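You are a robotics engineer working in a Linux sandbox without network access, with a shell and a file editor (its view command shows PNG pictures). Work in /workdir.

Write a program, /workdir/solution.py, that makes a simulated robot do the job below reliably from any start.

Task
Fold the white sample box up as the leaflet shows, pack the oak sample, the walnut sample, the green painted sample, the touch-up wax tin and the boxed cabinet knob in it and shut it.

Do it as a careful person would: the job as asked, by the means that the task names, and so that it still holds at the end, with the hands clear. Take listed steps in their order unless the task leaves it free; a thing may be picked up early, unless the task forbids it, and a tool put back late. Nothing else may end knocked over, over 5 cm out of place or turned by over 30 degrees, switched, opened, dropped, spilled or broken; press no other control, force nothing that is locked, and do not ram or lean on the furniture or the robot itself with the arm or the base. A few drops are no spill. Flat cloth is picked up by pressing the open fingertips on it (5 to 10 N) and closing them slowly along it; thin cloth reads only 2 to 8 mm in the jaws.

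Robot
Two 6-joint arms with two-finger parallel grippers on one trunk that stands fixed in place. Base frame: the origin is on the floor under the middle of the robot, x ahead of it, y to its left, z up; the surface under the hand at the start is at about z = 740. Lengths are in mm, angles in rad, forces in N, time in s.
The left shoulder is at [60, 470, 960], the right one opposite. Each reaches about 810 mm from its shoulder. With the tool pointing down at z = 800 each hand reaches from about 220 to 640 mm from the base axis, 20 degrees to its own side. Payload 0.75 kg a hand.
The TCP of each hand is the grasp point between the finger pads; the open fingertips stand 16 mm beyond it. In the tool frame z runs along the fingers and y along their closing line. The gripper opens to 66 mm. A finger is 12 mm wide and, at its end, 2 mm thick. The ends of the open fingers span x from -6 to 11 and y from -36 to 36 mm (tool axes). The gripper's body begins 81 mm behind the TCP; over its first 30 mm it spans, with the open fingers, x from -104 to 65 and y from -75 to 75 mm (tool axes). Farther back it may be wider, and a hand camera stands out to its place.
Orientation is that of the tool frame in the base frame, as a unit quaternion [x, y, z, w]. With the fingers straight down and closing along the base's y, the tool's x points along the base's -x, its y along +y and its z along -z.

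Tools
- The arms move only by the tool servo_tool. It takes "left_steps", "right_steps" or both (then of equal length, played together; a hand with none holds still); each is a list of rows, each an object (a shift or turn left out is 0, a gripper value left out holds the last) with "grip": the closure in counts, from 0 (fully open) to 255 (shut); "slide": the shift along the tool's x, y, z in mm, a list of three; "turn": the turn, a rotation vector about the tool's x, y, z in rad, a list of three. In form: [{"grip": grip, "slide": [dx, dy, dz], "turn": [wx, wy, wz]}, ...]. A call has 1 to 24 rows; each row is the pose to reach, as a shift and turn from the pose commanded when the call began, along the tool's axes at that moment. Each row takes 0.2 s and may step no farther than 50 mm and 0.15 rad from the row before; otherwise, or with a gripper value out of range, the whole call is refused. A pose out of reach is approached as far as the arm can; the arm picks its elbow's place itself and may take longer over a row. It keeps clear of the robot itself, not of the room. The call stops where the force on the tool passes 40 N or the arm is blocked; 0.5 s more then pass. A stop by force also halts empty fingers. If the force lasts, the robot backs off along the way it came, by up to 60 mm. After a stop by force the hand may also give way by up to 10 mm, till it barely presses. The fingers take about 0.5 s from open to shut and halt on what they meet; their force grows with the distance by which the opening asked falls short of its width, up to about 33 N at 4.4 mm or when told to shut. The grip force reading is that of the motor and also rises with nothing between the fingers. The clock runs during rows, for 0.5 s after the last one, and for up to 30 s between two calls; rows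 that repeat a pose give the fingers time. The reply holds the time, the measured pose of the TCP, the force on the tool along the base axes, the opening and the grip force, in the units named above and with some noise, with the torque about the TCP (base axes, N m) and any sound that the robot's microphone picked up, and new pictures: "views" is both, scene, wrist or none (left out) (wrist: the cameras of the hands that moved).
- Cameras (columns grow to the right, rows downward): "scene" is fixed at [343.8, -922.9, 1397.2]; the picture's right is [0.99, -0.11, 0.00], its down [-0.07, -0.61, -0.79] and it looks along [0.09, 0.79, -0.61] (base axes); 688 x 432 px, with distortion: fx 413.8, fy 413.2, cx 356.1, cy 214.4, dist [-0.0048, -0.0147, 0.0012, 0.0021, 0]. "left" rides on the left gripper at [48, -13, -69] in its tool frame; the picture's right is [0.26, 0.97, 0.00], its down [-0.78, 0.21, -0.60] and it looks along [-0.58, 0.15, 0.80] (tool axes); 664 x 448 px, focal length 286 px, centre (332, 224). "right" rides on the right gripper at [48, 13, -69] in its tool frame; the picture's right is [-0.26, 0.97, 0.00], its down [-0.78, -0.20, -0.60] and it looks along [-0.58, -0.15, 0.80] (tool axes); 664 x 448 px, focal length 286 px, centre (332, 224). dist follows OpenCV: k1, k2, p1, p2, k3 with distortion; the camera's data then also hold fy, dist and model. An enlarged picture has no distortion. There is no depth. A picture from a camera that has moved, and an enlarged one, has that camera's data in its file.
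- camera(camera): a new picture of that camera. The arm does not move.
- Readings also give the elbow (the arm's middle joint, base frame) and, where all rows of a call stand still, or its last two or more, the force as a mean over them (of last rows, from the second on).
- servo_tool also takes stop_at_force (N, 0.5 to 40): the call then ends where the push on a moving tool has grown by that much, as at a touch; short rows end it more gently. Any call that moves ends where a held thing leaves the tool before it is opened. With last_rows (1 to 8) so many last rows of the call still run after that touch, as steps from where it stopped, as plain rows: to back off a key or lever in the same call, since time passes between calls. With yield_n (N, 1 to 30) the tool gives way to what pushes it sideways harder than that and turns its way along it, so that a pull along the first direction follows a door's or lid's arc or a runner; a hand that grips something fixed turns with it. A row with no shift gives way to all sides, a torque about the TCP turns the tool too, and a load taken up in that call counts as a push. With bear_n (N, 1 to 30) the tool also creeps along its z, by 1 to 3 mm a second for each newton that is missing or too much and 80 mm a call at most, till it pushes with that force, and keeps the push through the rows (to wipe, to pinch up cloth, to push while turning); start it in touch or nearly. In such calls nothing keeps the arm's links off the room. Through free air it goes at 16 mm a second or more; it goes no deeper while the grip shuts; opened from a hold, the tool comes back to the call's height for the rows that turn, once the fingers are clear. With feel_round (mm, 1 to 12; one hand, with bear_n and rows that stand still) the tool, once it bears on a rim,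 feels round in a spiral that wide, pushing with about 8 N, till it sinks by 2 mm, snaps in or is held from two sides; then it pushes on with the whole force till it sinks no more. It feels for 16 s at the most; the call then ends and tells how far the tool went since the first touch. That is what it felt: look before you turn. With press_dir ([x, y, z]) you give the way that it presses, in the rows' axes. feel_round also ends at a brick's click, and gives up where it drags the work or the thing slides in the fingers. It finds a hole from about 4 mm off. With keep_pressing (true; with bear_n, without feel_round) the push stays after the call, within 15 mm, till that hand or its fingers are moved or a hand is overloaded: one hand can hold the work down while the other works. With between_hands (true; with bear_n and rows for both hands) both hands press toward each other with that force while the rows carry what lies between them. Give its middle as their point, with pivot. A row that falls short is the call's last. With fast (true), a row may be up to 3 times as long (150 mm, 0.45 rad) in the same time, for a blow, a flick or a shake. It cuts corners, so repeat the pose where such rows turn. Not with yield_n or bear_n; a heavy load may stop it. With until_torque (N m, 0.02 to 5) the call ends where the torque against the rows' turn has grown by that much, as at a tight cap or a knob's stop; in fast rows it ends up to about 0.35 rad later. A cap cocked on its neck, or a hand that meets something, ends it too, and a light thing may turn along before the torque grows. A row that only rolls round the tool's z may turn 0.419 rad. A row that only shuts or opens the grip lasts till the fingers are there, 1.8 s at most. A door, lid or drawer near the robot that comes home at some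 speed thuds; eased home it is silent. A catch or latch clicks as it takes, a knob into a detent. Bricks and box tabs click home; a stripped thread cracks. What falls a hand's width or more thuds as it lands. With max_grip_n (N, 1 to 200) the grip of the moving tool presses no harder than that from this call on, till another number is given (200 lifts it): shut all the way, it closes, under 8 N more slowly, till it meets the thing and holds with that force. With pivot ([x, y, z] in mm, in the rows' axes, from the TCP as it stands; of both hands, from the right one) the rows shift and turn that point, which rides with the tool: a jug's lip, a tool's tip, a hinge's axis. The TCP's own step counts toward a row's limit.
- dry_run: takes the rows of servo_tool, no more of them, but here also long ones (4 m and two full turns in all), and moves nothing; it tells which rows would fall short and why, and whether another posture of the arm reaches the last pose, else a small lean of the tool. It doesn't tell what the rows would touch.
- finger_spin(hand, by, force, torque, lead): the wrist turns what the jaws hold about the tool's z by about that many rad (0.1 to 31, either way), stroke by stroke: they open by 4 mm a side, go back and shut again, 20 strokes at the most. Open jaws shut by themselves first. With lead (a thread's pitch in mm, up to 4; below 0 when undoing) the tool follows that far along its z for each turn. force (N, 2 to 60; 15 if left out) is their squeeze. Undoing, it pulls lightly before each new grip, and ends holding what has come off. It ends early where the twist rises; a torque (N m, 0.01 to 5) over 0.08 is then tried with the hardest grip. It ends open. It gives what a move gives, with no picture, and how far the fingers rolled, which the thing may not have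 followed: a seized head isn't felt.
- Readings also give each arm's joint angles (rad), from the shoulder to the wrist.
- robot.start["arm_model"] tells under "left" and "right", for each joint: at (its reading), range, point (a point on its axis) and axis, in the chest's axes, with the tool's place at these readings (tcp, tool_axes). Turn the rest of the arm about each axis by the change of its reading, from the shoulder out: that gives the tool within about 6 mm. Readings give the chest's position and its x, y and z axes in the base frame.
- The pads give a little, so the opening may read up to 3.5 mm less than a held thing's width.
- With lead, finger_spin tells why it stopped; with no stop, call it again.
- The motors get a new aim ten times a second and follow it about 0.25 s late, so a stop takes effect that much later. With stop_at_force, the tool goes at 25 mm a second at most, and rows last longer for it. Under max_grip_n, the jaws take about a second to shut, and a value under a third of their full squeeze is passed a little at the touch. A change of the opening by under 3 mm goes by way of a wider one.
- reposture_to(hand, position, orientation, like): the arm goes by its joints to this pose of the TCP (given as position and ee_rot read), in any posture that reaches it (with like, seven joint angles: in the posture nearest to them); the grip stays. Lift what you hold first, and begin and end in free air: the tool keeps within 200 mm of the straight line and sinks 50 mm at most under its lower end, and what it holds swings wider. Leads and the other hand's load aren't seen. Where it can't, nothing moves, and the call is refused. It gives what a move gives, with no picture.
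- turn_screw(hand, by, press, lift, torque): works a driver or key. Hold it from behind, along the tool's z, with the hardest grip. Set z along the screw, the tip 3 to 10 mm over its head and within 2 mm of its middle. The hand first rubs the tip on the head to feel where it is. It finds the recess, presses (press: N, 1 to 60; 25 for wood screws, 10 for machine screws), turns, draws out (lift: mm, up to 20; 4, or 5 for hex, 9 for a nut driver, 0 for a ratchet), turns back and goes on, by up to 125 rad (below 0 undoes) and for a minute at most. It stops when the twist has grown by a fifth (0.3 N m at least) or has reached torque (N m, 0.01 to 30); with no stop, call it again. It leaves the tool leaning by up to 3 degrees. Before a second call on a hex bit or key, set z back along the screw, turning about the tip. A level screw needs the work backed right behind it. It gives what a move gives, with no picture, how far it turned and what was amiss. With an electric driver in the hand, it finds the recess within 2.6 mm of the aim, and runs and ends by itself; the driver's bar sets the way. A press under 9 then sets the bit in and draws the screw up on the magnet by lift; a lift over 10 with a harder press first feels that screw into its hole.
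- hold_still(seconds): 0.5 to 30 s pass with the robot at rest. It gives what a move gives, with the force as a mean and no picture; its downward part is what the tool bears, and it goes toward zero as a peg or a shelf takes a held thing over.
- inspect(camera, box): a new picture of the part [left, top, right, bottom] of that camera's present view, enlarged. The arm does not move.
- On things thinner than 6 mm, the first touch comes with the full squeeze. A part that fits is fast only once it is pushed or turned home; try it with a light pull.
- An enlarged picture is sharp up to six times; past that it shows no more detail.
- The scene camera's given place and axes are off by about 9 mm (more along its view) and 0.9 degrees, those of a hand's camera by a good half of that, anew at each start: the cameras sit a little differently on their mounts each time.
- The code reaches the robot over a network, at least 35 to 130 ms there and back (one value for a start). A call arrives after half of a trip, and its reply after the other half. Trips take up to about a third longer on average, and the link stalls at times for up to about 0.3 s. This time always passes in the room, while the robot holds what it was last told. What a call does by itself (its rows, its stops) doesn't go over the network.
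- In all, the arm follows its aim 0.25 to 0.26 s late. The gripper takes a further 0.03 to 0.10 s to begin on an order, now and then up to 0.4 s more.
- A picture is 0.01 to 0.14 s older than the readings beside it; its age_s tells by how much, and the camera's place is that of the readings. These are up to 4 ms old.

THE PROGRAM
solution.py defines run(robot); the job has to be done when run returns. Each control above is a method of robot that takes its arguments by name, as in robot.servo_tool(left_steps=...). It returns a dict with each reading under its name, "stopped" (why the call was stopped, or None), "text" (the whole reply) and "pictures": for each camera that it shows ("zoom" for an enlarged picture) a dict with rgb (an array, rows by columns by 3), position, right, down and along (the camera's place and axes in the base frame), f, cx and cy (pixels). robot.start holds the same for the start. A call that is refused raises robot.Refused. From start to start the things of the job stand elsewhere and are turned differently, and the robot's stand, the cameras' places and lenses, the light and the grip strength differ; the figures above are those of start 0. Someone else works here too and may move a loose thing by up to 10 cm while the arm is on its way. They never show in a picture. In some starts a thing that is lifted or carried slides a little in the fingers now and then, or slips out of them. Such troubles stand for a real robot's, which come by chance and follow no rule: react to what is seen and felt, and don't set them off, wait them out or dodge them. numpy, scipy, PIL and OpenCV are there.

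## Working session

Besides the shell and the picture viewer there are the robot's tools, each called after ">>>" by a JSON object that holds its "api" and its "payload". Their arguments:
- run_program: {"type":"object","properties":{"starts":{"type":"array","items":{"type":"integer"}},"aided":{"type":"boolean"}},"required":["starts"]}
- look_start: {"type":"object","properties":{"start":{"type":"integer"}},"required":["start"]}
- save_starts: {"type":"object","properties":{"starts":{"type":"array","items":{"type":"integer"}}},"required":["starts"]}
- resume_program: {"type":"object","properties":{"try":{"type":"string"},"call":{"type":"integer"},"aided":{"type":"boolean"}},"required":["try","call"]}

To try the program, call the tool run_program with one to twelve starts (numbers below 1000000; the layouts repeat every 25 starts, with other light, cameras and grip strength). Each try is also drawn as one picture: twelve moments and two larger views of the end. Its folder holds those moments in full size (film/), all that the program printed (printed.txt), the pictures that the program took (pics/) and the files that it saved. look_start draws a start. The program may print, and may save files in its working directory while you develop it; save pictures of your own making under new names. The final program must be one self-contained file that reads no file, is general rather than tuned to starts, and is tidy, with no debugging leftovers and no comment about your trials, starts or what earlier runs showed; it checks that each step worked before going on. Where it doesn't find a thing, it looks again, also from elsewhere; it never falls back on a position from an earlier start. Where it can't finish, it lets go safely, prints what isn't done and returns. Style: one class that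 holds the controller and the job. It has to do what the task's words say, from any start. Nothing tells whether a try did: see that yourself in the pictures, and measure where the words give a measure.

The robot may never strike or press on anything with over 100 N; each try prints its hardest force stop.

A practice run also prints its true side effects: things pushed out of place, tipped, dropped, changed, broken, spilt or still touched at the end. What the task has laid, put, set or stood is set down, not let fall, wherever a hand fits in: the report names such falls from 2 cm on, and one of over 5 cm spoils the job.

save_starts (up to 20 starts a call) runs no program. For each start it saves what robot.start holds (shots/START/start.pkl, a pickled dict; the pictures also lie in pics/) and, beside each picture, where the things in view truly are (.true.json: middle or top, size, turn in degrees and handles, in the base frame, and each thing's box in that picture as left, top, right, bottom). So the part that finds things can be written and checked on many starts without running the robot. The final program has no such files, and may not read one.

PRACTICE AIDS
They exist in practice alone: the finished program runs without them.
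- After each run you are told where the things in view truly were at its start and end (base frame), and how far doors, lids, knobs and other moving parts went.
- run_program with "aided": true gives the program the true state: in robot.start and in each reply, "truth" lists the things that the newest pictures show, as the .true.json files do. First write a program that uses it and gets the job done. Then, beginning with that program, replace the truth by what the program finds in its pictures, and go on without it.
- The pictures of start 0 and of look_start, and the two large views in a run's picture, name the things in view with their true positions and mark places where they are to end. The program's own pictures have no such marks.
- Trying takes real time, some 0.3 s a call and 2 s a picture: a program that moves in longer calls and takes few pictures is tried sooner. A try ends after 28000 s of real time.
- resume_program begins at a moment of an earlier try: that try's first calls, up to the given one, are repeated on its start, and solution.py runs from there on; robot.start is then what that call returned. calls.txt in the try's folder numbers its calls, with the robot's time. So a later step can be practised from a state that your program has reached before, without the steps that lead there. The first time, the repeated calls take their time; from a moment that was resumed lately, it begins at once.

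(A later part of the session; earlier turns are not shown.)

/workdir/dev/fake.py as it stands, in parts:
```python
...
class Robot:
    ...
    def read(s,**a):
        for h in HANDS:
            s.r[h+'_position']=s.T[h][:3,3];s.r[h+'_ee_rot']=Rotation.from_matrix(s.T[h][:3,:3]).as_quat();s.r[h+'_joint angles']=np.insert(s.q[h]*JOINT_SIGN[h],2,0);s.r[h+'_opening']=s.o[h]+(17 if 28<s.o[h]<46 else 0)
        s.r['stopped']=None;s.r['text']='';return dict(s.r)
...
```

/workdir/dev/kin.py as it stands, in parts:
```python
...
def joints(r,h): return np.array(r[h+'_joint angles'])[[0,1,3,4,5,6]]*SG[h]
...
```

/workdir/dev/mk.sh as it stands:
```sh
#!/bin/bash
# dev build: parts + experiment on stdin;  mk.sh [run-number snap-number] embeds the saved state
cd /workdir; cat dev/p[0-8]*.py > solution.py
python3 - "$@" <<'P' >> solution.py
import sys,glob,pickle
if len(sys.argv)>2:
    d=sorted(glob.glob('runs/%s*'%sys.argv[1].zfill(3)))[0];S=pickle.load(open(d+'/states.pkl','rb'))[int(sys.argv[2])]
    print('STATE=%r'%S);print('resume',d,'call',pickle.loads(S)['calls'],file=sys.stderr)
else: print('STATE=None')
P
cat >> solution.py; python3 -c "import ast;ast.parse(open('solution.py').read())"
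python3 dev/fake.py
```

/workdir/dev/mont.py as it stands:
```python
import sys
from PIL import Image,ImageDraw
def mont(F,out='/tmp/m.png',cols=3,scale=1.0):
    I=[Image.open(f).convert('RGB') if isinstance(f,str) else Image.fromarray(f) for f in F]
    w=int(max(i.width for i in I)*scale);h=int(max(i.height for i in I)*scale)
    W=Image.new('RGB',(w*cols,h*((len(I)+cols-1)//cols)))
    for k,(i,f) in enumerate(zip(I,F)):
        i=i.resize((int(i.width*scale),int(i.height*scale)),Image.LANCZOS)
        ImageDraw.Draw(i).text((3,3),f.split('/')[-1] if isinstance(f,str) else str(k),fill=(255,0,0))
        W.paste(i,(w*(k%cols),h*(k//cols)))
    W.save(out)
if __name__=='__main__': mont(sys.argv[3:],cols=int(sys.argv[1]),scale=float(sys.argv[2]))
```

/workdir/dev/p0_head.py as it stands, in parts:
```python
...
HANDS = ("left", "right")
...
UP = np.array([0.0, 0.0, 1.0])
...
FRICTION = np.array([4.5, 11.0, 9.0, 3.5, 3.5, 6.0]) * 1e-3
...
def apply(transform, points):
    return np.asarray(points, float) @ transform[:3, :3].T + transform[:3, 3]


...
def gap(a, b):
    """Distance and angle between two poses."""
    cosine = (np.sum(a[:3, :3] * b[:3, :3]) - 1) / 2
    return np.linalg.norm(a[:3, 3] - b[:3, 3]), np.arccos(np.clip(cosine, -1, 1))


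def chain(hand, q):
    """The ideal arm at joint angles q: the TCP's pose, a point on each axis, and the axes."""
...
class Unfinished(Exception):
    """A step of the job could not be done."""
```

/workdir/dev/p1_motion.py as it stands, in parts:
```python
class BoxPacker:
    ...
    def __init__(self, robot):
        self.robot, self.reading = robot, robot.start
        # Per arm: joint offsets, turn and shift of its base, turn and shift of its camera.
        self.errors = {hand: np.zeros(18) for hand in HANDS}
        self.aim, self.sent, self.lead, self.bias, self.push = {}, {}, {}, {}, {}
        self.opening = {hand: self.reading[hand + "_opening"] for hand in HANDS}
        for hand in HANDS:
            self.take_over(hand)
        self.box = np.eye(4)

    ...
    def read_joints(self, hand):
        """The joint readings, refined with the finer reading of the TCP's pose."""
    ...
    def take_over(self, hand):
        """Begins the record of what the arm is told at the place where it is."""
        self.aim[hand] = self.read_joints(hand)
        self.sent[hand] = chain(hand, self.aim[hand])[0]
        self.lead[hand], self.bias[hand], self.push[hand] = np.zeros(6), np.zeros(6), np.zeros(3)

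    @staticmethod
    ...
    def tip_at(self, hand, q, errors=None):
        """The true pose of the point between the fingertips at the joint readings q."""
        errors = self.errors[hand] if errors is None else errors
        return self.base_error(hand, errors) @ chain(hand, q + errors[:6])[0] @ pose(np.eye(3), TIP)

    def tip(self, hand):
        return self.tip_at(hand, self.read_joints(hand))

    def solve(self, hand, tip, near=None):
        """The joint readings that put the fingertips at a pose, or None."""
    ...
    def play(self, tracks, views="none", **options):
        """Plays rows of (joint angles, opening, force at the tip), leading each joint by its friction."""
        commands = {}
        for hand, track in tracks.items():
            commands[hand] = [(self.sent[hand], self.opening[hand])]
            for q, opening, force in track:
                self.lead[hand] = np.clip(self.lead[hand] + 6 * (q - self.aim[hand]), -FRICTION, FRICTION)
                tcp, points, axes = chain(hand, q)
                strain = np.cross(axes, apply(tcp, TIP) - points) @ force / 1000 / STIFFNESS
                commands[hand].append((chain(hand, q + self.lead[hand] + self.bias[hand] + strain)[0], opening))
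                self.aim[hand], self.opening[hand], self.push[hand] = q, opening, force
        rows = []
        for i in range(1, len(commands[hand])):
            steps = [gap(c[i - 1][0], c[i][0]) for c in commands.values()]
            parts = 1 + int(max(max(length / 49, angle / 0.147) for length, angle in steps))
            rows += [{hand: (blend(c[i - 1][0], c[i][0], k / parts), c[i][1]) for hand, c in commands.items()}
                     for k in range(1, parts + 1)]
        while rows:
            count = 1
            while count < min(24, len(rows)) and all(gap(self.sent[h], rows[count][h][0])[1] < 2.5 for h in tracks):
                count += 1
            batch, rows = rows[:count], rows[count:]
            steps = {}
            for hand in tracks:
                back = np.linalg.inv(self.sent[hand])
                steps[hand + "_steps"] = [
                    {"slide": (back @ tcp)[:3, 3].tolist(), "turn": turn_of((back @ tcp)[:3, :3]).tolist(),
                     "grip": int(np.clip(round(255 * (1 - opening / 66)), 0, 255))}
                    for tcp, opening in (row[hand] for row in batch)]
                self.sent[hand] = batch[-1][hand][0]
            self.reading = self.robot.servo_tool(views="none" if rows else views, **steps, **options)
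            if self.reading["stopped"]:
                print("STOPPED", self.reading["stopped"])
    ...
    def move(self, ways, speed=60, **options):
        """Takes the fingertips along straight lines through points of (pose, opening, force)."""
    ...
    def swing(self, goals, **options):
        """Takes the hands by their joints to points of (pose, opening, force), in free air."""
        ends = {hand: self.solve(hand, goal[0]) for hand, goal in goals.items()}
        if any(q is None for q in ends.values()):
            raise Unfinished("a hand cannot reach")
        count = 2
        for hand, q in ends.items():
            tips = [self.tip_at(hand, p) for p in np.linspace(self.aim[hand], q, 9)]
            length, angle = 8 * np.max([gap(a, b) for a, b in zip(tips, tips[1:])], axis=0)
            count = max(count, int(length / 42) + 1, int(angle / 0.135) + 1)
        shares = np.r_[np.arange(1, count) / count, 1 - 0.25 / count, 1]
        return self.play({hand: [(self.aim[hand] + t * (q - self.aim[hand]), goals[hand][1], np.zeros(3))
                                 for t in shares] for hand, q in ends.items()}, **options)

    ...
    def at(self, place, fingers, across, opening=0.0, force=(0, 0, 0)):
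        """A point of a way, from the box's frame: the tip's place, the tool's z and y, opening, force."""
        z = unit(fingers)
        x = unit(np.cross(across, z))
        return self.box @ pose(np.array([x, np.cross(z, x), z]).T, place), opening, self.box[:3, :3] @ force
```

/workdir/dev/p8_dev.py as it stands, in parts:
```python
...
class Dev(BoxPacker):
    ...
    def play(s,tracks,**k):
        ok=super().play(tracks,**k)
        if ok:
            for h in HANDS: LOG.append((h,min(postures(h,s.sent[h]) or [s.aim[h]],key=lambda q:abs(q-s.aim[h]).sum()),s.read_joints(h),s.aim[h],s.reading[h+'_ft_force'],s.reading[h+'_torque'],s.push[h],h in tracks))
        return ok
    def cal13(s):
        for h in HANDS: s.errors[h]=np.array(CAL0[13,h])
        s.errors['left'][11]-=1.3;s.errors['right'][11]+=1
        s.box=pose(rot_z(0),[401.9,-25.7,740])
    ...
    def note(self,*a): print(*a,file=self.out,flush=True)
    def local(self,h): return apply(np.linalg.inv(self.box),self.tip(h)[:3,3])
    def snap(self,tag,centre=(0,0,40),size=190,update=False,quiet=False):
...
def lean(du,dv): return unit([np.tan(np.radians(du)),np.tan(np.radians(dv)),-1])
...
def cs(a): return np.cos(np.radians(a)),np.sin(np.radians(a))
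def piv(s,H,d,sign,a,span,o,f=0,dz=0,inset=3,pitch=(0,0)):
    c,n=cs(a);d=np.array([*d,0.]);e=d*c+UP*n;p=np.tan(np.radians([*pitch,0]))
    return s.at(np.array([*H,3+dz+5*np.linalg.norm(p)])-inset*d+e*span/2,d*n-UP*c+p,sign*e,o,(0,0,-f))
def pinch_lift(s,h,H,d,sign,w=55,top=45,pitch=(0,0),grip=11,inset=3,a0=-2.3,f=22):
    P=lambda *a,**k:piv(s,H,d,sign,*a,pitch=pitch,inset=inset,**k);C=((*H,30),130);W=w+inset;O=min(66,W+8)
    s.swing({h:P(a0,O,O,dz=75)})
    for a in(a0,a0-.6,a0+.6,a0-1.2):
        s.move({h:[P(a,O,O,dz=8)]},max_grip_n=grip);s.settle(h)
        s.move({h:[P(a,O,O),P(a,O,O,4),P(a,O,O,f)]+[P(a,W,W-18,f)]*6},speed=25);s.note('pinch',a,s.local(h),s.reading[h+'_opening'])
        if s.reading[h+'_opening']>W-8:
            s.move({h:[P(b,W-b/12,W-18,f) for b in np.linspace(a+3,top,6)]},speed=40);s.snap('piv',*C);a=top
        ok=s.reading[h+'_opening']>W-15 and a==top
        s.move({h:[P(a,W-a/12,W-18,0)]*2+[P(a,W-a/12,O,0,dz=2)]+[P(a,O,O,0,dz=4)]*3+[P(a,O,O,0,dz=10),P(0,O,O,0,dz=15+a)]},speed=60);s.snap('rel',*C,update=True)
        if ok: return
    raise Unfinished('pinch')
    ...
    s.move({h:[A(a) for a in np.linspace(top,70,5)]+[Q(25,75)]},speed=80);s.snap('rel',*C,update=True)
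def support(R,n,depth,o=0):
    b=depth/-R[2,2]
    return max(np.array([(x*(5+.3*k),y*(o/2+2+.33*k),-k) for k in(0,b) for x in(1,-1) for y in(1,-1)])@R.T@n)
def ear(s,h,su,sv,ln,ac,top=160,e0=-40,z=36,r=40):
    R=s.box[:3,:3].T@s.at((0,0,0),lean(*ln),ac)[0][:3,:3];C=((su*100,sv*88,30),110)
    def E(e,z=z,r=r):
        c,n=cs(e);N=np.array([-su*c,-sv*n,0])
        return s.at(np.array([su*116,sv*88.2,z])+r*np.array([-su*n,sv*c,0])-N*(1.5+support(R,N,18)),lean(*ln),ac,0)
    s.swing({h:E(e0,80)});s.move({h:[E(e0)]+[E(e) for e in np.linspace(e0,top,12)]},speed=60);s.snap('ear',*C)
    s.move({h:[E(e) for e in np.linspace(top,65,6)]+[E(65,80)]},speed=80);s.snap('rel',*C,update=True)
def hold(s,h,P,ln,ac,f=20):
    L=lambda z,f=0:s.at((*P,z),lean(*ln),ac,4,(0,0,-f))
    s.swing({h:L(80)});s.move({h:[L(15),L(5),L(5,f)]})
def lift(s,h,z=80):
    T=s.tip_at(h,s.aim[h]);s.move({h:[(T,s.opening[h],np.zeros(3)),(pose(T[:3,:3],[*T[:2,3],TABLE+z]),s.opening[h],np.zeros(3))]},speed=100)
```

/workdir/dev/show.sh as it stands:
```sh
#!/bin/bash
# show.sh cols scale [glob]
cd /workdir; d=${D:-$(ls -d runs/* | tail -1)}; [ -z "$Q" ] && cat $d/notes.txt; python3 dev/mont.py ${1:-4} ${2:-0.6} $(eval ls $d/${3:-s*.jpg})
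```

```bash
cd /workdir; cat > /tmp/k.py <<'E'
exec(open('/workdir/dev/p0_head.py').read())
import pickle,sys
from scipy.optimize import least_squares
np.set_printoptions(precision=1,suppress=True,linewidth=220)
L=sum((pickle.load(open(f,'rb')) for f in sys.argv[1:]),[])
for hand in HANDS:
  D=[l for l in L if l[0]==hand];qc=np.array([l[1] for l in D]);q=np.array([l[2] for l in D]);aim=np.array([l[3] for l in D]);sg=(qc-aim)/FRICTION
  keep=np.abs(sg).max(1)<1.01;qc,q,aim,sg=qc[keep],q[keep],aim[keep],sg[keep]
  Ji=[];Gv=[]
  for a in q:
    t,p,ax=chain(hand,a);J=np.vstack([ax.T,np.cross(ax,[400,0,900]-p).T/1000]);Ji.append(np.linalg.inv(J));Gv.append(np.cross(ax,apply(t,[0,0,-110])-p)[:,2]/[1,400,300,90,90,1])
  Ji=np.array(Ji);Gv=np.array(Gv);e=(qc-q)*1e3
  print(hand,len(q),'raw miss sd',((aim-q)*1e3).std(0),((aim-q)*1e3).mean(0))
  for useg in(0,1):
    f=lambda x:(e-Ji@x[:6]-sg*x[6:12]-useg*Gv*x[12:])
    r=least_squares(lambda x:np.r_[f(x).ravel(),x*1e-3],np.zeros(18),loss='soft_l1',f_scale=2);print(' X',r.x[:6],'fr',r.x[6:12],'g',r.x[12:],'res',f(r.x).std(0))
  R=f(r.x)*np.sign(sg);print(' signed res: swing',R[0::3].mean(0),R[0::3].std(0),'move',R[1::3].mean(0),R[1::3].std(0))
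E
python3 /tmp/k.py runs/023_start13/log.pkl
```

```text
left 75 raw miss sd [2.3 3.3 3.7 6.8 4.2 7. ] [-0.3 -2.2 -3.   8.7 -1.  -5.2]
 X [ 7.3 -1.9 -2.6 -0.3  1.  -2. ] fr [5.6 9.8 8.5 3.1 1.4 6.7] g [0. 0. 0. 0. 0. 0.] res [1.8 3.6 2.9 5.8 3.7 6.1]
 X [ 13.8  14.8  -2.   -2.7   2.  -10.4] fr [ 5.5 10.7  8.7  3.1  2.3  6.3] g [ 0.  14.9  8.4  6.4 10.7  0. ] res [1.7 2.1 2.7 4.4 3.2 5.8]
 signed res: swing [-0.2 -0.7 -0.3 -0.2 -0.9  0.7] [1.5 2.1 2.7 3.8 3.2 4.9] move [0.4 0.  0.  0.6 0.2 1. ] [1.8 1.6 2.6 4.1 3.2 5.6]
right 75 raw miss sd [2.7 3.7 3.6 7.1 3.9 6.5] [  0.1  -4.   -3.5 -15.6  -0.7   8.4]
 X [-12.7  -3.    1.8   0.1  -2.2  -3.9] fr [5.6 8.3 8.7 3.8 2.4 5.9] g [0. 0. 0. 0. 0. 0.] res [1.8 3.8 2.5 6.2 3.3 5.5]
 X [-17.9  14.5   1.2  -1.9  -2.9 -12.2] fr [ 5.7 10.1  9.   3.   2.1  6.5] g [-0.  17.7  7.2  8.   9.1  0. ] res [1.8 2.4 2.4 3.3 3.  3.9]
 signed res: swing [-0.3 -0.5 -0.5 -0.2 -0.3 -0.4] [1.7 1.8 2.2 3.1 2.8 3.6] move [ 0.6  0.2  0.4 -0.4 -0.6  0.3] [2.  2.5 1.9 3.3 2.5 3.9]
```

```bash
cd /workdir; python3 - <<'E'
p='/workdir/dev/p1_motion.py';t=open(p).read()
t=t.replace('''        self.aim, self.sent, self.lead, self.bias, self.push = {}, {}, {}, {}, {}
''','''        # Per arm: how its true command differs from the record (6) and how its joints sag (4).
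        self.lag = {hand: np.zeros(10) for hand in HANDS}
        self.lag_doubt = {hand: np.eye(10) * 0.01 ** 2 for hand in HANDS}
        self.aim, self.sent, self.lead, self.trim, self.push = {}, {}, {}, {}, {}
''')
t=t.replace('''        self.lead[hand], self.bias[hand], self.push[hand] = np.zeros(6), np.zeros(6), np.zeros(3)
''','''        self.lead[hand], self.trim[hand], self.push[hand] = np.zeros(6), np.zeros(6), np.zeros(3)
        model = self.lag_model(hand, self.aim[hand])
        reset = np.eye(10)
        reset[:6] = np.hstack([np.zeros((6, 6)), -np.linalg.lstsq(model[:, :6], model[:, 6:], rcond=0.01)[0]])
        self.lag[hand] = reset @ self.lag[hand]
        self.lag_doubt[hand] = reset @ self.lag_doubt[hand] @ reset.T + np.diag([0.02] * 3 + [0.008] * 3 + [0] * 4) ** 2

    @staticmethod
    def lag_model(hand, q):
        """How each term of an arm's lag shows in its joints."""
        tcp, points, axes = chain(hand, q)
        jacobian = np.hstack([axes, np.cross(axes, [400, 0, 850] - points) / 1000]).T
        sag = np.cross(axes, apply(tcp, [0, 0, -110]) - points)[:, 2] / [1, 400, 300, 90, 90, 1]
        return np.hstack([np.linalg.solve(jacobian.T @ jacobian + 1e-4 * np.eye(6), jacobian.T), np.diag(sag)[:, 1:5]])

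    def learn_lag(self, hand):
        """Updates the lag of an arm that rests in free air; returns the miss that this leaves unexplained."""
        model, doubt = self.lag_model(hand, self.aim[hand]), self.lag_doubt[hand]
        miss = self.aim[hand] - self.read_joints(hand)
        gain = doubt @ model.T @ np.linalg.inv(model @ doubt @ model.T + np.diag([2, 3, 3, 4, 4, 5]) ** 2 * 1e-6)
        step = gain @ (miss + self.trim[hand])
        self.lag[hand] += step
        self.lag_doubt[hand] = doubt - gain @ model @ doubt + np.diag([8] * 3 + [3] * 3 + [0] * 4) ** 2 * 1e-8
        return miss - model @ step
''')
t=t.replace('''                commands[hand].append((chain(hand, q + self.lead[hand] + self.bias[hand] + strain)[0], opening))
''','''                ahead = self.lead[hand] + self.trim[hand] + self.lag_model(hand, q) @ self.lag[hand] + strain
                commands[hand].append((chain(hand, q + ahead)[0], opening))
''')
t=t.replace('''                for hand in tracks:
                    self.take_over(hand)''','''                for hand in HANDS:
                    self.take_over(hand)''')
a=t.index("        return self.play({hand: [(self.aim[hand] + t");b=t.index("    def at(")
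t=t[:a]+'''        for hand in goals:
            self.trim[hand] = np.zeros(6)
        done = self.play({hand: [(self.aim[hand] + t * (q - self.aim[hand]), goals[hand][1], np.zeros(3))
                                 for t in shares] for hand, q in ends.items()}, **options)
        for hand in goals if done else ():
            self.learn_lag(hand)
        return done

    def settle(self, hand, within=0.8):
        """Brings a hand that is in free air to its aim."""
        for _ in range(4):
            length, angle = gap(self.tip(hand), self.tip_at(hand, self.aim[hand]))
            if length < within and angle < within / 130:
                break
            miss = self.aim[hand] - self.read_joints(hand)
            astray = np.abs(miss) > [8e-4, 8e-4, 1e-3, 2e-3, 2e-3, 4e-3]
            lead = np.where(astray, np.sign(miss) * FRICTION, self.lead[hand])
            rest = self.learn_lag(hand) * astray * np.where(lead == self.lead[hand], 0.8, 0.3)
            self.trim[hand], self.lead[hand] = self.trim[hand] + np.clip(rest, -0.008, 0.008), lead
            self.play({hand: [(self.aim[hand], self.opening[hand], self.push[hand])]})

'''+t[b:]
open(p,'w').write(t)
p='/workdir/dev/p8_dev.py';t=open(p).read()
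a=t.index("def pinch_lift(");b=t.index("def support(")
t=t[:a]+'''def fold(s,h,H,d,sign,w=55,top=150,pitch=(0,0),grip=12,inset=3,a0=-2.3,f=17,F=4,stop=False):
    P=lambda *a,**k:piv(s,H,d,sign,*a,pitch=pitch,inset=inset,**k);C=((*H,30),130);W=w+inset;O=min(66,W+8);S=W-18
    s.swing({h:P(a0,O,O,dz=75)})
    for a in(a0,a0-.6,a0+.6,a0-1.2):
        s.move({h:[P(a,O,O,dz=8)]},max_grip_n=grip);s.settle(h)
        s.move({h:[P(a,O,O),P(a,O,O,4),P(a,O,O,10)]+[P(a,W,S,10)]*3+[P(a,W,S,f)]*3},speed=25);s.note('pinch',a,s.local(h),s.reading[h+'_opening'])
        if s.reading[h+'_opening']>W-8:
            s.move({h:[P(b,W-b/12,S,f) for b in np.linspace(a+3,28,4)]},speed=40);s.snap('piv',*C);a=28
        if s.reading[h+'_opening']>W-13 and a==28: break
        s.move({h:[P(a,W-a/12,S,0)]*2+[P(a,W-a/12,O,0,dz=2)]+[P(a,O,O,0,dz=4)]*3+[P(a,O,O,0,dz=10),P(0,O,O,0,dz=25)]},speed=60);s.snap('rel',*C,update=True)
    else: raise Unfinished('pinch')
    s.move({h:[P(a,W-2,S,0),P(a,W-2,S,0,dz=1)]+[P(a,O,O,0,dz=3)]*4+[P(0,O,O,0,dz=3)]});s.snap('rel',*C)
    s.move({h:[P(0,O,O,10)]+[P(0,W-2,S,10)]*3+[P(0,W-2,S,f)]*2+[P(b,W-2-b/12,S,f) for b in(10,20,35)]},speed=40);s.snap('deep',*C)
    D=np.array([*d,0.]);p=np.tan(np.radians([*pitch,0]));O=W+4
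    def Q(a,r,lean,deep,o,f=0,fr=0):
        c,n=cs(a);e=D*cs(lean)[0]+UP*cs(lean)[1];z=D*cs(lean)[1]-UP*cs(lean)[0]
        return s.at(np.array([*H,1.5+5*np.linalg.norm(p)])+r*(D*c+UP*n)+1.5*(D*n-UP*c)+z*deep-e*o/2,z+p,sign*e,o,(UP*c-D*n)*f-(D*c+UP*n)*fr)
    s.move({h:[Q(52,w-2,20,12,W-5,1,2),Q(62,w-1,5,12,W-5,2,1),Q(75,w,0,12,W-5,2)]+[Q(a,w-12,0,0,W-5,F) for a in np.linspace(90,top,5)]},speed=60);s.snap('p%d'%top,*C)
    s.move({h:[Q(a,w-12,0,0,W-5) for a in np.linspace(top,70,5)]+[Q(70,80,0,0,W-5)]},speed=80);s.snap('rel',*C,update=True)
'''+t[b:]
open(p,'w').write(t)
E
dev/mk.sh <<'E' | tail -5
def run(robot):
    s=Dev(robot);s.cal13();h='right'
    hold(s,'left',(20,75),(10,-28),(1,1,0))
    fold(s,h,(-111.5,-75),(-1,0),1,pitch=(0,5))
    lift(s,'left');hold(s,'left',(-40,75),(10,-28),(1,1,0))
    fold(s,h,(111.5,-75),(1,0),-1,pitch=(0,14))
    ear(s,h,1,-1,(10,12),(-1,1,0))
    ear(s,h,-1,-1,(0,12),(0,1,0),170)
E
```

```text
call 6 after snap 0 hands 67 slab -2 low 16
call 7 after snap 0 hands 32 slab 7 low 16
call 9 after snap 2 hands 32 slab 1 low 16
fake ok
```

>>> {"api": "run_program", "payload": {"starts": [13], "aided": true}}

```text
start 13: the program ran to its end; ended at 73 s after 46 calls; force stops 0; side effects: sample box is still touched; picture: runs/024_start13/film.png
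truly, at the start (base frame, mm): white sample box middle [402.0, -26.0, 741.0], turned 0.0 degrees; oak sample middle [318.0, -321.0, 749.0], turned 34.0 degrees; white sample box inside top [402.0, -24.0, 743.0], turned 0.0 degrees; walnut sample middle [674.0, -273.0, 749.0], turned -25.0 degrees; green painted sample middle [477.0, -297.0, 749.0], turned 20.0 degrees; touch-up wax tin middle [464.0, 543.0, 750.0], turned -27.0 degrees; boxed cabinet knob middle [399.0, 433.0, 752.0], turned 70.0 degrees; white sample box left front ear middle [263.0, -143.0, 741.0], turned to -0.0 degrees (shut 90.0, open 0.0); white sample box front wall middle [402.0, -145.0, 741.0], turned to -0.0 degrees (shut 90.0, open 0.0); white sample box wall top middle [402.0, -176.0, 741.0], turned to -0.0 degrees (shut 90.0, open 0.0); white sample box lid middle [402.0, 208.0, 741.0], turned to 0.0 degrees (shut 90.0, open 0.0); white sample box inner wall middle [402.0, -206.0, 741.0], turned to -0.0 degrees (shut 90.0, open 0.0); white sample box left lid wing middle [274.0, 211.0, 741.0], turned to 0.0 degrees (shut 90.0, open 0.0); white sample box left side middle [263.0, -26.0, 741.0], turned to 0.0 degrees (shut 90.0, open 0.0); white sample box back wall middle [402.0, 94.0, 741.0], turned to -0.0 degrees (shut 90.0, open 0.0); white sample box lid flap middle [402.0, 317.0, 741.0], turned to 0.0 degrees (shut 90.0, open 0.0)
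truly, at the end (base frame, mm): white sample box middle [399.0, -31.0, 741.0], turned -2.0 degrees; oak sample middle [318.0, -321.0, 749.0], turned 34.0 degrees; white sample box inside top [399.0, -29.0, 743.0], turned -2.0 degrees; walnut sample middle [674.0, -273.0, 749.0], turned -25.0 degrees; green painted sample middle [477.0, -297.0, 749.0], turned 20.0 degrees; touch-up wax tin middle [464.0, 543.0, 750.0], turned -27.0 degrees; boxed cabinet knob middle [399.0, 433.0, 752.0], turned 70.0 degrees; white sample box back wall middle [403.0, 89.0, 742.0], turned to 0.2 degrees (shut 90.0, open 0.0); white sample box left back ear middle [266.0, 92.0, 750.0], turned to 0.1 degrees (shut 90.0, open 0.0); white sample box left front ear middle [257.0, -143.0, 750.0], turned to -0.0 degrees (shut 90.0, open 0.0); white sample box front wall middle [394.0, -150.0, 742.0], turned to 0.1 degrees (shut 90.0, open 0.0); white sample box left side middle [261.0, -25.0, 750.0], turned to 18.5 degrees (shut 90.0, open 0.0); white sample box wall top middle [393.0, -181.0, 742.0], turned to -0.0 degrees (shut 90.0, open 0.0); white sample box inner wall middle [392.0, -211.0, 742.0], turned to -0.0 degrees (shut 90.0, open 0.0); white sample box lid middle [408.0, 203.0, 742.0], turned to -0.2 degrees (shut 90.0, open 0.0); white sample box left lid wing middle [279.0, 211.0, 742.0], turned to 0.0 degrees (shut 90.0, open 0.0)
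truly, parts that move: white sample box left front ear turns from 90 (shut) to 0 (open) degrees: -0 at the start, -0 to -0 on the way, -0 at the end; white sample box front wall turns from 90 (shut) to 0 (open) degrees: -0 at the start, -0 to 0.1 on the way, 0.1 at the end; white sample box wall top turns from 90 (shut) to 0 (open) degrees: -0 at the start, -0 to -0 on the way, -0 at the end; white sample box lid turns from 90 (shut) to 0 (open) degrees: 0 at the start, -0.2 to 0 on the way, -0.2 at the end; white sample box inner wall turns from 90 (shut) to 0 (open) degrees: -0 at the start, -0 to -0 on the way, -0 at the end; white sample box left lid wing turns from 90 (shut) to 0 (open) degrees: 0 at the start, 0 to 0 on the way, 0 at the end; white sample box left side turns from 90 (shut) to 0 (open) degrees: 0 at the start, 0 to 45.5 on the way, 18.5 at the end; white sample box back wall turns from 90 (shut) to 0 (open) degrees: -0 at the start, -0 to 0.2 on the way, 0.2 at the end
```

```bash
cd /workdir; dev/show.sh 7 0.4
```

```text
pinch -2.3 [-137.   -74.6    1.7] 57.3
1 piv t18 L [18.6 74.8  5. ] 4.3 R [-133.   -74.3   16.4] 55.8 | [[402, -26, 741], 0, 0] LS31
2 rel t20 L [18.3 74.7  5.1] 4.2 R [-142.6  -75.2    5.8] 65.7 | [[402, -26, 741], 0, 0] LS10
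3 deep t24 L [18.6 74.7  5. ] 4.3 R [-131.4  -77.1   19.1] 52.8 | [[402, -26, 741], 0, 0] LS45
4 p150 t27 L [18.5 74.6  5.2] 4.0 R [-43.4 -79.9  21.5] 52.9 | [[402, -26, 741], 0, 0] LS18
5 rel t29 L [18.5 74.6  5.2] 4.0 R [-114.8  -76.3   75.5] 52.9 | [[402, -26, 741], 0, 0] LS18
pinch -2.3 [137.9 -74.9   3. ] 57.1
6 piv t44 L [-42.7  75.1   5.2] 4.0 R [132.4 -80.6  16.5] 51.8 | [[401, -29, 741], -1, 0] LS18 RS7
7 rel t46 L [-42.6  75.    5.1] 4.2 R [141.4 -75.6   7.2] 66.0 | [[401, -29, 741], -1, 0] LS18 RS7
8 deep t51 L [-43.   74.2   5.2] 4.2 R [128.1 -78.7  19.5] 51.8 | [[399, -30, 741], -2, 0] LS18 RS41
9 p150 t54 L [-43.1  74.2   5.1] 4.0 R [ 35.7 -73.3  15.9] 53.4 | [[399, -30, 741], -2, 0] LS18 RS15
10 rel t56 L [-43.1  74.2   5.1] 4.0 R [113.2 -75.6  79.1] 53.4 | [[399, -30, 741], -2, 0] LS18 RS15
11 ear t62 L [-42.8  76.9   5.2] 4.0 R [ 93.  -55.9  36.8] 0.0 | [[399, -31, 741], -2, 0] LS18 RS15
12 rel t64 L [-42.8  76.9   5.2] 4.0 R [  82.5 -115.9   78.1] 0.0 | [[399, -31, 741], -2, 0] LS18 RS15
13 ear t70 L [-42.8  77.1   5.2] 4.0 R [-96.4 -50.4  36.2] 0.0 | [[399, -31, 741], -2, 0] LS18
14 rel t73 L [-42.8  77.1   5.2] 4.0 R [ -85.  -113.7   79.9] 0.0 | [[399, -31, 741], -2, 0] LS18
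```

View /tmp/m.png

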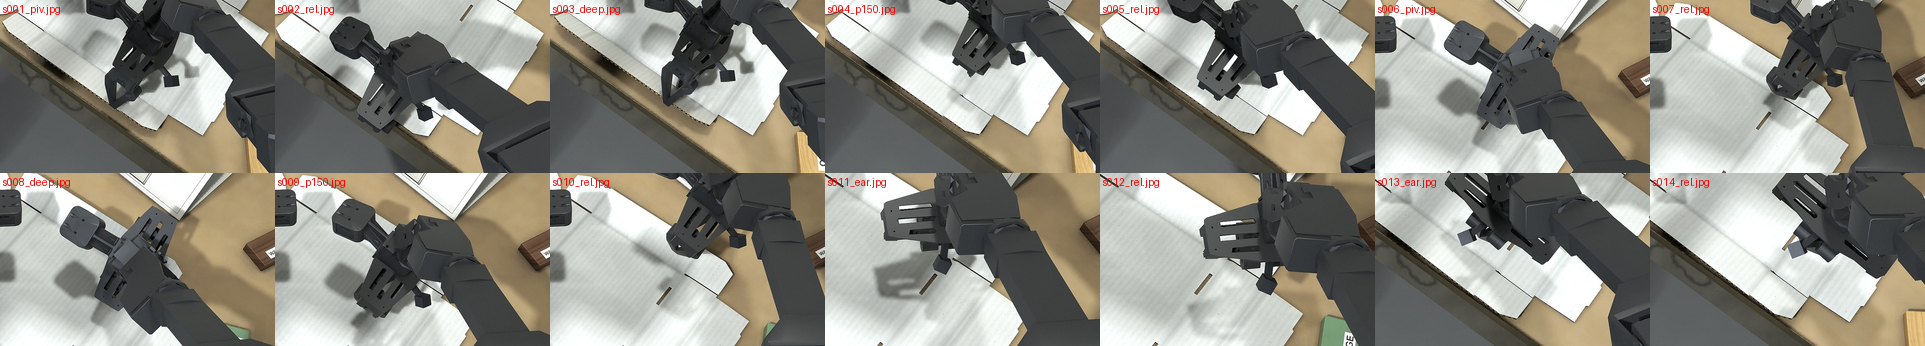

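```bash
cd /workdir; python3 - <<'E'
p='/workdir/dev/p8_dev.py';t=open(p).read()
a=t.index("def fold(");b=t.index("def support(")
t=t[:a]+'''def pry(s,h,H,d,sign,w=55,pitch=(0,0),grip=12,inset=3,a0=-2.3,f=17,tops=(25,42)):
    P=lambda *a,**k:piv(s,H,d,sign,*a,pitch=pitch,inset=inset,**k);C=((*H,30),130);W=w+inset;O=min(66,W+8);S=W-18
    s.swing({h:P(a0,O,O,dz=75)})
    s.move({h:[P(a0,O,O,dz=8)]},max_grip_n=grip);s.settle(h)
    for a,top in zip((a0,-1),tops):
        s.move({h:[P(a,O,O),P(a,O,O,4),P(a,O,O,10)]+[P(a,W,S,10)]*3+[P(a,W,S,f)]*3+[P(b,W-b/12,S,f) for b in np.linspace(a+3,top,4)]},speed=40);s.snap('piv',*C)
        s.move({h:[P(top,W-3,S,0),P(top,W-3,S,0,dz=1)]+[P(top,O,O,0,dz=3)]*4+[P(0,O,O,0,dz=4)]});s.snap('rel',*C,update=True)
def push(s,h,H,d,sign,w=55,top=150,pitch=(0,0),F=4,o=66):
    D=np.array([*d,0.]);p=np.tan(np.radians([*pitch,0]));C=((*H,30),130);r=w-12
    Q=lambda x,z,f=(0,0,0):s.at(np.array([*H,z+5*np.linalg.norm(p)])+D*(x-o/2),p-UP,sign*D,o,f)
    def A(a,f=0):
        c,n=cs(a);return Q(r*c+1.5*n,1.5+r*n-1.5*c,(UP*c-D*n)*f)
    k=w/55
    s.move({h:[Q(w+6,4),Q(52*k,4),Q(44*k,20*k),Q(36*k,29*k),Q(25*k,37*k)]+[A(a,F) for a in np.linspace(75,top,6)]},speed=40);s.snap('p%d'%top,*C)
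    s.move({h:[A(a) for a in np.linspace(top,70,5)]+[Q(25,45),Q(30,80)]},speed=80);s.snap('rel',*C,update=True)
'''+t[b:]
open(p,'w').write(t)
E
dev/mk.sh <<'E' | tail -5
def run(robot):
    s=Dev(robot);s.cal13();h='right'
    hold(s,'left',(20,78),(10,-30),(1,1,0))
    pry(s,h,(-111.5,-80),(-1,0),1,pitch=(0,5));push(s,h,(-111.5,-75),(-1,0),1,pitch=(0,5),top=150)
    lift(s,'left');hold(s,'left',(-40,75),(10,-28),(1,1,0))
    pry(s,h,(111.5,-80),(1,0),-1,pitch=(0,12));push(s,h,(111.5,-75),(1,0),-1,pitch=(0,14),top=160)
    ear(s,h,1,-1,(10,12),(-1,1,0))
    ear(s,h,-1,-1,(0,12),(0,1,0),170)
E
```

```text
call 6 after snap 0 hands 45 slab -3 low 15
call 8 after snap 2 hands 42 slab -0 low 15
call 13 after snap 6 hands 23 slab 60 low 125
fake ok
```

>>> {"api": "run_program", "payload": {"starts": [13], "aided": true}}

```text
start 13: the program ran to its end; ended at 80 s after 47 calls; force stops 0; side effects: sample box is still touched; picture: runs/025_start13/film.png
truly, at the start (base frame, mm): white sample box middle [402.0, -26.0, 741.0], turned 0.0 degrees; oak sample middle [318.0, -321.0, 749.0], turned 34.0 degrees; white sample box inside top [402.0, -24.0, 743.0], turned 0.0 degrees; walnut sample middle [674.0, -273.0, 749.0], turned -25.0 degrees; green painted sample middle [477.0, -297.0, 749.0], turned 20.0 degrees; touch-up wax tin middle [464.0, 543.0, 750.0], turned -27.0 degrees; boxed cabinet knob middle [399.0, 433.0, 752.0], turned 70.0 degrees; white sample box left front ear middle [263.0, -143.0, 741.0], turned to -0.0 degrees (shut 90.0, open 0.0); white sample box front wall middle [402.0, -145.0, 741.0], turned to -0.0 degrees (shut 90.0, open 0.0); white sample box wall top middle [402.0, -176.0, 741.0], turned to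 -0.0 degrees (shut 90.0, open 0.0); white sample box lid middle [402.0, 208.0, 741.0], turned to 0.0 degrees (shut 90.0, open 0.0); white sample box inner wall middle [402.0, -206.0, 741.0], turned to -0.0 degrees (shut 90.0, open 0.0); white sample box left lid wing middle [274.0, 211.0, 741.0], turned to 0.0 degrees (shut 90.0, open 0.0); white sample box left side middle [263.0, -26.0, 741.0], turned to 0.0 degrees (shut 90.0, open 0.0); white sample box back wall middle [402.0, 94.0, 741.0], turned to -0.0 degrees (shut 90.0, open 0.0); white sample box lid flap middle [402.0, 317.0, 741.0], turned to 0.0 degrees (shut 90.0, open 0.0)
truly, at the end (base frame, mm): white sample box middle [411.0, -23.0, 741.0], turned 4.0 degrees; oak sample middle [318.0, -321.0, 749.0], turned 34.0 degrees; white sample box inside top [411.0, -22.0, 743.0], turned 4.0 degrees; walnut sample middle [674.0, -273.0, 749.0], turned -25.0 degrees; green painted sample middle [477.0, -297.0, 749.0], turned 20.0 degrees; touch-up wax tin middle [464.0, 543.0, 750.0], turned -27.0 degrees; boxed cabinet knob middle [399.0, 433.0, 752.0], turned 70.0 degrees; white sample box back wall middle [403.0, 96.0, 742.0], turned to 0.2 degrees (shut 90.0, open 0.0); white sample box left front ear middle [300.0, -148.0, 768.0], turned to 4.0 degrees (shut 90.0, open 0.0); white sample box left back ear middle [282.0, 86.0, 767.0], turned to -3.9 degrees (shut 90.0, open 0.0); white sample box left side middle [291.0, -31.0, 768.0], turned to 72.0 degrees (shut 90.0, open 0.0); white sample box front wall middle [418.0, -143.0, 742.0], turned to -0.0 degrees (shut 90.0, open 0.0); white sample box wall top middle [420.0, -173.0, 742.0], turned to 1.0 degrees (shut 90.0, open 0.0); white sample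 box inner wall middle [422.0, -204.0, 743.0], turned to 1.2 degrees (shut 90.0, open 0.0); white sample box lid middle [396.0, 209.0, 742.0], turned to -0.2 degrees (shut 90.0, open 0.0); white sample box left lid wing middle [267.0, 205.0, 742.0], turned to 0.0 degrees (shut 90.0, open 0.0)
truly, parts that move: white sample box left front ear turns from 90 (shut) to 0 (open) degrees: -0 at the start, -12.2 to 4 on the way, 4 at the end; white sample box front wall turns from 90 (shut) to 0 (open) degrees: -0 at the start, -0 to 0.1 on the way, -0 at the end; white sample box wall top turns from 90 (shut) to 0 (open) degrees: -0 at the start, -0 to 1.2 on the way, 1 at the end; white sample box lid turns from 90 (shut) to 0 (open) degrees: 0 at the start, -0.2 to 0 on the way, -0.2 at the end; white sample box inner wall turns from 90 (shut) to 0 (open) degrees: -0 at the start, -0 to 1.2 on the way, 1.2 at the end; white sample box left lid wing turns from 90 (shut) to 0 (open) degrees: 0 at the start, 0 to 0 on the way, 0 at the end; white sample box left side turns from 90 (shut) to 0 (open) degrees: 0 at the start, 0 to 141.9 on the way, 72 at the end; white sample box back wall turns from 90 (shut) to 0 (open) degrees: -0 at the start, -0 to 0.2 on the way, 0.2 at the end
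```

```bash
cd /workdir; dev/show.sh 8 0.35
```

```text
1 piv t14 L [18.9 78.1  5.3] 4.2 R [-133.9  -80.4   15.3] 55.4 | [[402, -26, 741], 0, 0] LS28
2 rel t16 L [18.7 78.   5.4] 4.0 R [-142.   -79.5    6.7] 65.7 | [[402, -26, 741], 0, 0] LS7
3 piv t21 L [18.8 78.3  5.2] 4.2 R [-128.5  -80.2   22. ] 53.5 | [[402, -26, 741], 0, 0] LS52
4 rel t24 L [18.7 78.2  5.3] 4.0 R [-142.5  -79.5    6.7] 65.8 | [[402, -26, 741], 0, 0] LS22
5 p150 t28 L [19.  77.3  5.4] 4.3 R [-43.9 -76.   27.9] 66.0 | [[403, -27, 741], 1, 0] LS141 LFE-12 LBE-12
6 rel t30 L [18.9 77.3  5.4] 4.0 R [-107.6  -74.9   79.1] 65.8 | [[403, -27, 741], 1, 0] LS72 LFE-3 LBE-3
7 piv t46 L [-44.6  74.    5.3] 4.0 R [128.8 -84.8  12.7] 42.0 | [[402, -28, 741], 0, 0] LS71 LBE-3
8 rel t48 L [-44.6  74.    5.3] 4.0 R [143.8 -80.2  13.5] 66.0 | [[402, -28, 741], 0, 0] LS71 LBE-3
9 piv t53 L [-44.   74.9   5.1] 4.2 R [124.4 -82.5  18. ] 39.4 | [[402, -29, 741], 0, 0] LS71 RS1 LBE-3
10 rel t56 L [-44.   74.9   5.1] 4.0 R [144.5 -80.6  13.2] 65.8 | [[402, -29, 741], 0, 0] LS71 RS1 LBE-3
11 p160 t61 L [-43.9  75.    5.1] 4.0 R [ 31.1 -73.   17.1] 65.8 | [[402, -29, 741], 0, 0] LS71 RS1 LFE-3 LBE-3
12 rel t63 L [-44.   75.    5.2] 4.0 R [108.7 -76.3  82. ] 65.8 | [[402, -29, 741], 0, 0] LS71 RS1 LBE-3
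13 ear t69 L [-43.9  74.8   5.2] 4.0 R [ 92.4 -54.6  39.2] 0.0 | [[402, -29, 741], 0, 0] LS71 RS1 LBE-3
14 rel t71 L [-43.9  74.8   5.2] 4.0 R [  84.7 -115.2   79.2] 0.0 | [[402, -29, 741], 0, 0] LS71 RS1 LBE-3
15 ear t77 L [-40.7  77.    5.1] 4.3 R [-96.7 -49.4  37.4] 0.0 | [[410, -23, 741], 3, 0] LS105 LFE1 LBE-3 WT1 IW1
16 rel t80 L [-40.6  76.8   5.2] 4.2 R [ -84.1 -113.2   80.9] 0.0 | [[411, -23, 741], 4, 0] LS72 LFE4 LBE-3 WT1 IW1
```

View /tmp/m.png

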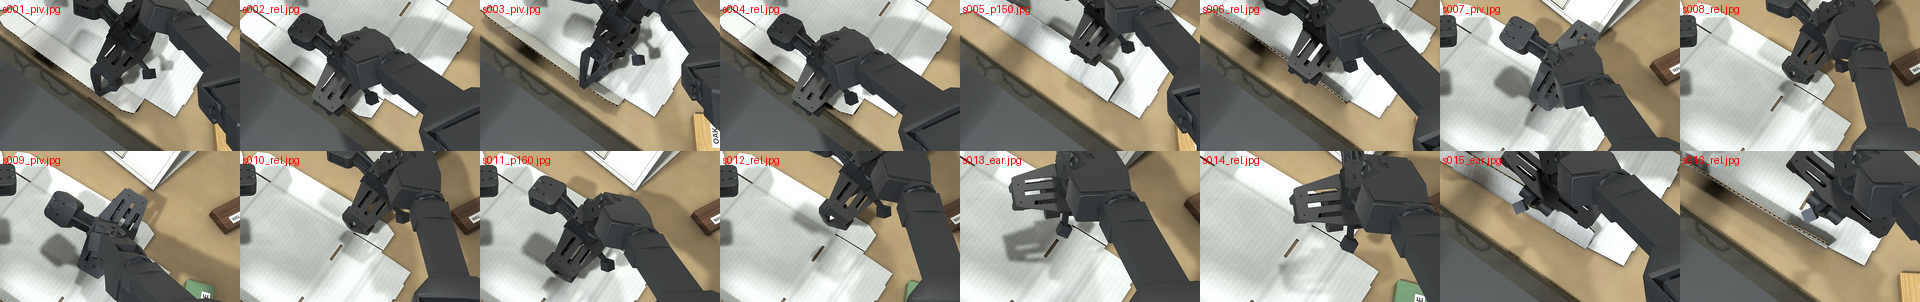

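```bash
cd /workdir; cat > /tmp/k2.py <<'E'
exec(open('/workdir/dev/p0_head.py').read())
import pickle,sys
np.set_printoptions(precision=0,suppress=True,linewidth=220)
L=pickle.load(open(sys.argv[1],'rb'))
for h,qc,q,aim,F,M,push,mv in L:
    if h[0]==sys.argv[2] and mv: print(push[2].round(),'cmd-aim',((qc-aim)*1e3).round().astype(int),'miss',((aim-q)*1e3).round().astype(int),'dz %.1f'%(chain(h,q)[0][2,3]-chain(h,aim)[0][2,3]),'q3 %.2f'%q[2])
E
python3 /tmp/k2.py runs/025_start13/log.pkl r | head -24
```

```text
0.0 cmd-aim [ 4 11  9  4 -3 -6] miss [  0  -3   3   7  -4 -11] dz -0.6 q3 1.87
0.0 cmd-aim [  5   9  11  11  -7 -18] miss [-1  0  1 -1 -4  4] dz 0.2 q3 1.90
-17.0 cmd-aim [ -3  37   4  -6 -27 -16] miss [-3  4 -4  7  5  8] dz 0.1 q3 1.62
0.0 cmd-aim [  5 -13  11   4  -7  -6] miss [ 0 -3  2 -4 -1  3] dz -0.7 q3 1.88
-17.0 cmd-aim [ -3  37   0 -14 -48 -15] miss [-4  5 -3 10  5 15] dz 0.5 q3 1.39
0.0 cmd-aim [  5 -13  11   4  -7  -6] miss [-2 -3  3 -2 -3  3] dz -0.7 q3 1.88
-3.0 cmd-aim [-21  15  -7   7 -13 -16] miss [  3   6   1 -12 -18  11] dz 3.2 q3 1.59
0.0 cmd-aim [  4 -13  -7   3   0  -4] miss [ 3 -4  1 -4  3  9] dz -1.3 q3 1.75
0.0 cmd-aim [ -3  15 -17   9   6 -10] miss [ -2 -28  42  -6 -24  -2] dz -4.0 q3 0.51
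0.0 cmd-aim [ -4  -8  38   3 -22 -12] miss [-1  2 -5 -5  2  7] dz -0.4 q3 0.63
0.0 cmd-aim [ -4  -7  15  -6 -12   3] miss [-1 -7  4  3 -2 -7] dz -3.2 q3 0.62
0.0 cmd-aim [ -4 -33  37   2 -15 -12] miss [ 0 -6 -1 -7 -3  5] dz -4.0 q3 0.62
0.0 cmd-aim [ -4 -39  19  -9 -23   3] miss [ 0 -3  2 -2  0 -2] dz -1.1 q3 0.62
0.0 cmd-aim [ -4 -41  39 -10 -24   3] miss [  0   6 -10   4  13   0] dz 0.5 q3 0.63
-17.0 cmd-aim [  3  12  41 -10  29  15] miss [ -1   1  -3   0 -31  -7] dz -2.9 q3 1.36
0.0 cmd-aim [ -6 -16  14  -3 -13  -8] miss [  0  19 -20   5  17   0] dz 5.3 q3 0.74
-17.0 cmd-aim [  4  14  39 -18  -7  32] miss [  0   1 -15  -2   5 -13] dz -4.2 q3 1.62
0.0 cmd-aim [ -6 -14  11  -3 -12  -8] miss [ 3 12 -6  2  7  4] dz 5.1 q3 0.78
-4.0 cmd-aim [15  5 22 -2 -3 -6] miss [-11  -1  -4  -2 -11   4] dz -1.7 q3 1.42
0.0 cmd-aim [ -5 -31   3 -10  -7   6] miss [ 1  2  0  4 -4  2] dz 0.8 q3 1.01
0.0 cmd-aim [ -5 -27  20  -9 -13   6] miss [ 1 -1 -7  0  6  3] dz -2.8 q3 1.06
0.0 cmd-aim [ 4 -2 -3 -7 -2  7] miss [-1  8 -4  5 -5 -4] dz 3.2 q3 1.21
0.0 cmd-aim [ -5 -21  -7 -10   1   8] miss [ 1 -4  6  0 -6 -2] dz -0.8 q3 1.45
0.0 cmd-aim [  5 -15   9   7  -2   5] miss [ 2  4 -1 -6  2  5] dz 1.3 q3 2.09
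```

```bash
cd /workdir; python3 - <<'E'
p='/workdir/dev/p1_motion.py';t=open(p).read()
t=t.replace('''        gain = doubt @ model.T @ np.linalg.inv(model @ doubt @ model.T + np.diag([2, 3, 3, 4, 4, 5]) ** 2 * 1e-6)
''','''        noise = (np.diag([2, 3, 3, 4, 4, 5]) ** 2 + model[:, 3:6] @ model[:, 3:6].T) * 1e-6
        gain = doubt @ model.T @ np.linalg.inv(model @ doubt @ model.T + noise)
''')
open(p,'w').write(t)
p='/workdir/dev/p8_dev.py';t=open(p).read()
a=t.index("def ear(");b=t.index("def hold(")
t=t[:a]+'''def ear(s,h,su,sv,sign,pitch,top=160,z=9,r=48,o=40):
    C=((su*100,sv*88,30),110)
    def E(e,z=z,r=r):
        c,n=cs(e);N=np.array([-su*c,-sv*n,0])
        return s.at(np.array([su*(112-o/2),sv*88.2,z])+r*np.array([-su*n,sv*c,0])-N*(1.5+5*abs(n)),lean(0,pitch),(sign,0,0),o)
    s.swing({h:E(-30,80)});s.move({h:[E(-30)]+[E(e) for e in np.linspace(-30,45,4)]},speed=60);s.snap('ear45',*C)
    s.move({h:[E(e) for e in np.linspace(60,100,3)]},speed=60);s.snap('ear100',*C)
    s.move({h:[E(e) for e in np.linspace(115,top,4)]},speed=60);s.snap('ear',*C)
    s.move({h:[E(e) for e in np.linspace(top,65,6)]+[E(65,80)]},speed=80);s.snap('rel',*C,update=True)
'''+t[b:]
open(p,'w').write(t)
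E
dev/mk.sh <<'E' | tail -5
def run(robot):
    s=Dev(robot);s.cal13();h='right'
    hold(s,'left',(0,78),(10,-30),(1,1,0))
    pry(s,h,(-111.5,-80),(-1,0),1,pitch=(0,5));push(s,h,(-111.5,-75),(-1,0),1,pitch=(0,5),top=165,F=5)
    pry(s,h,(111.5,-82),(1,0),-1,pitch=(0,18));push(s,h,(111.5,-82),(1,0),-1,pitch=(0,18),top=160,F=4)
    ear(s,h,1,-1,-1,10)
    ear(s,h,-1,-1,-1,10,170)
E
```

```text
call 10 after snap 4 hands 18 slab 11 low 16
call 11 after snap 5 hands 22 slab 53 low 16
call 27 after snap 14 hands 23 slab 99 low 16
call 28 after snap 15 hands 23 slab 99 low 16
fake ok
```

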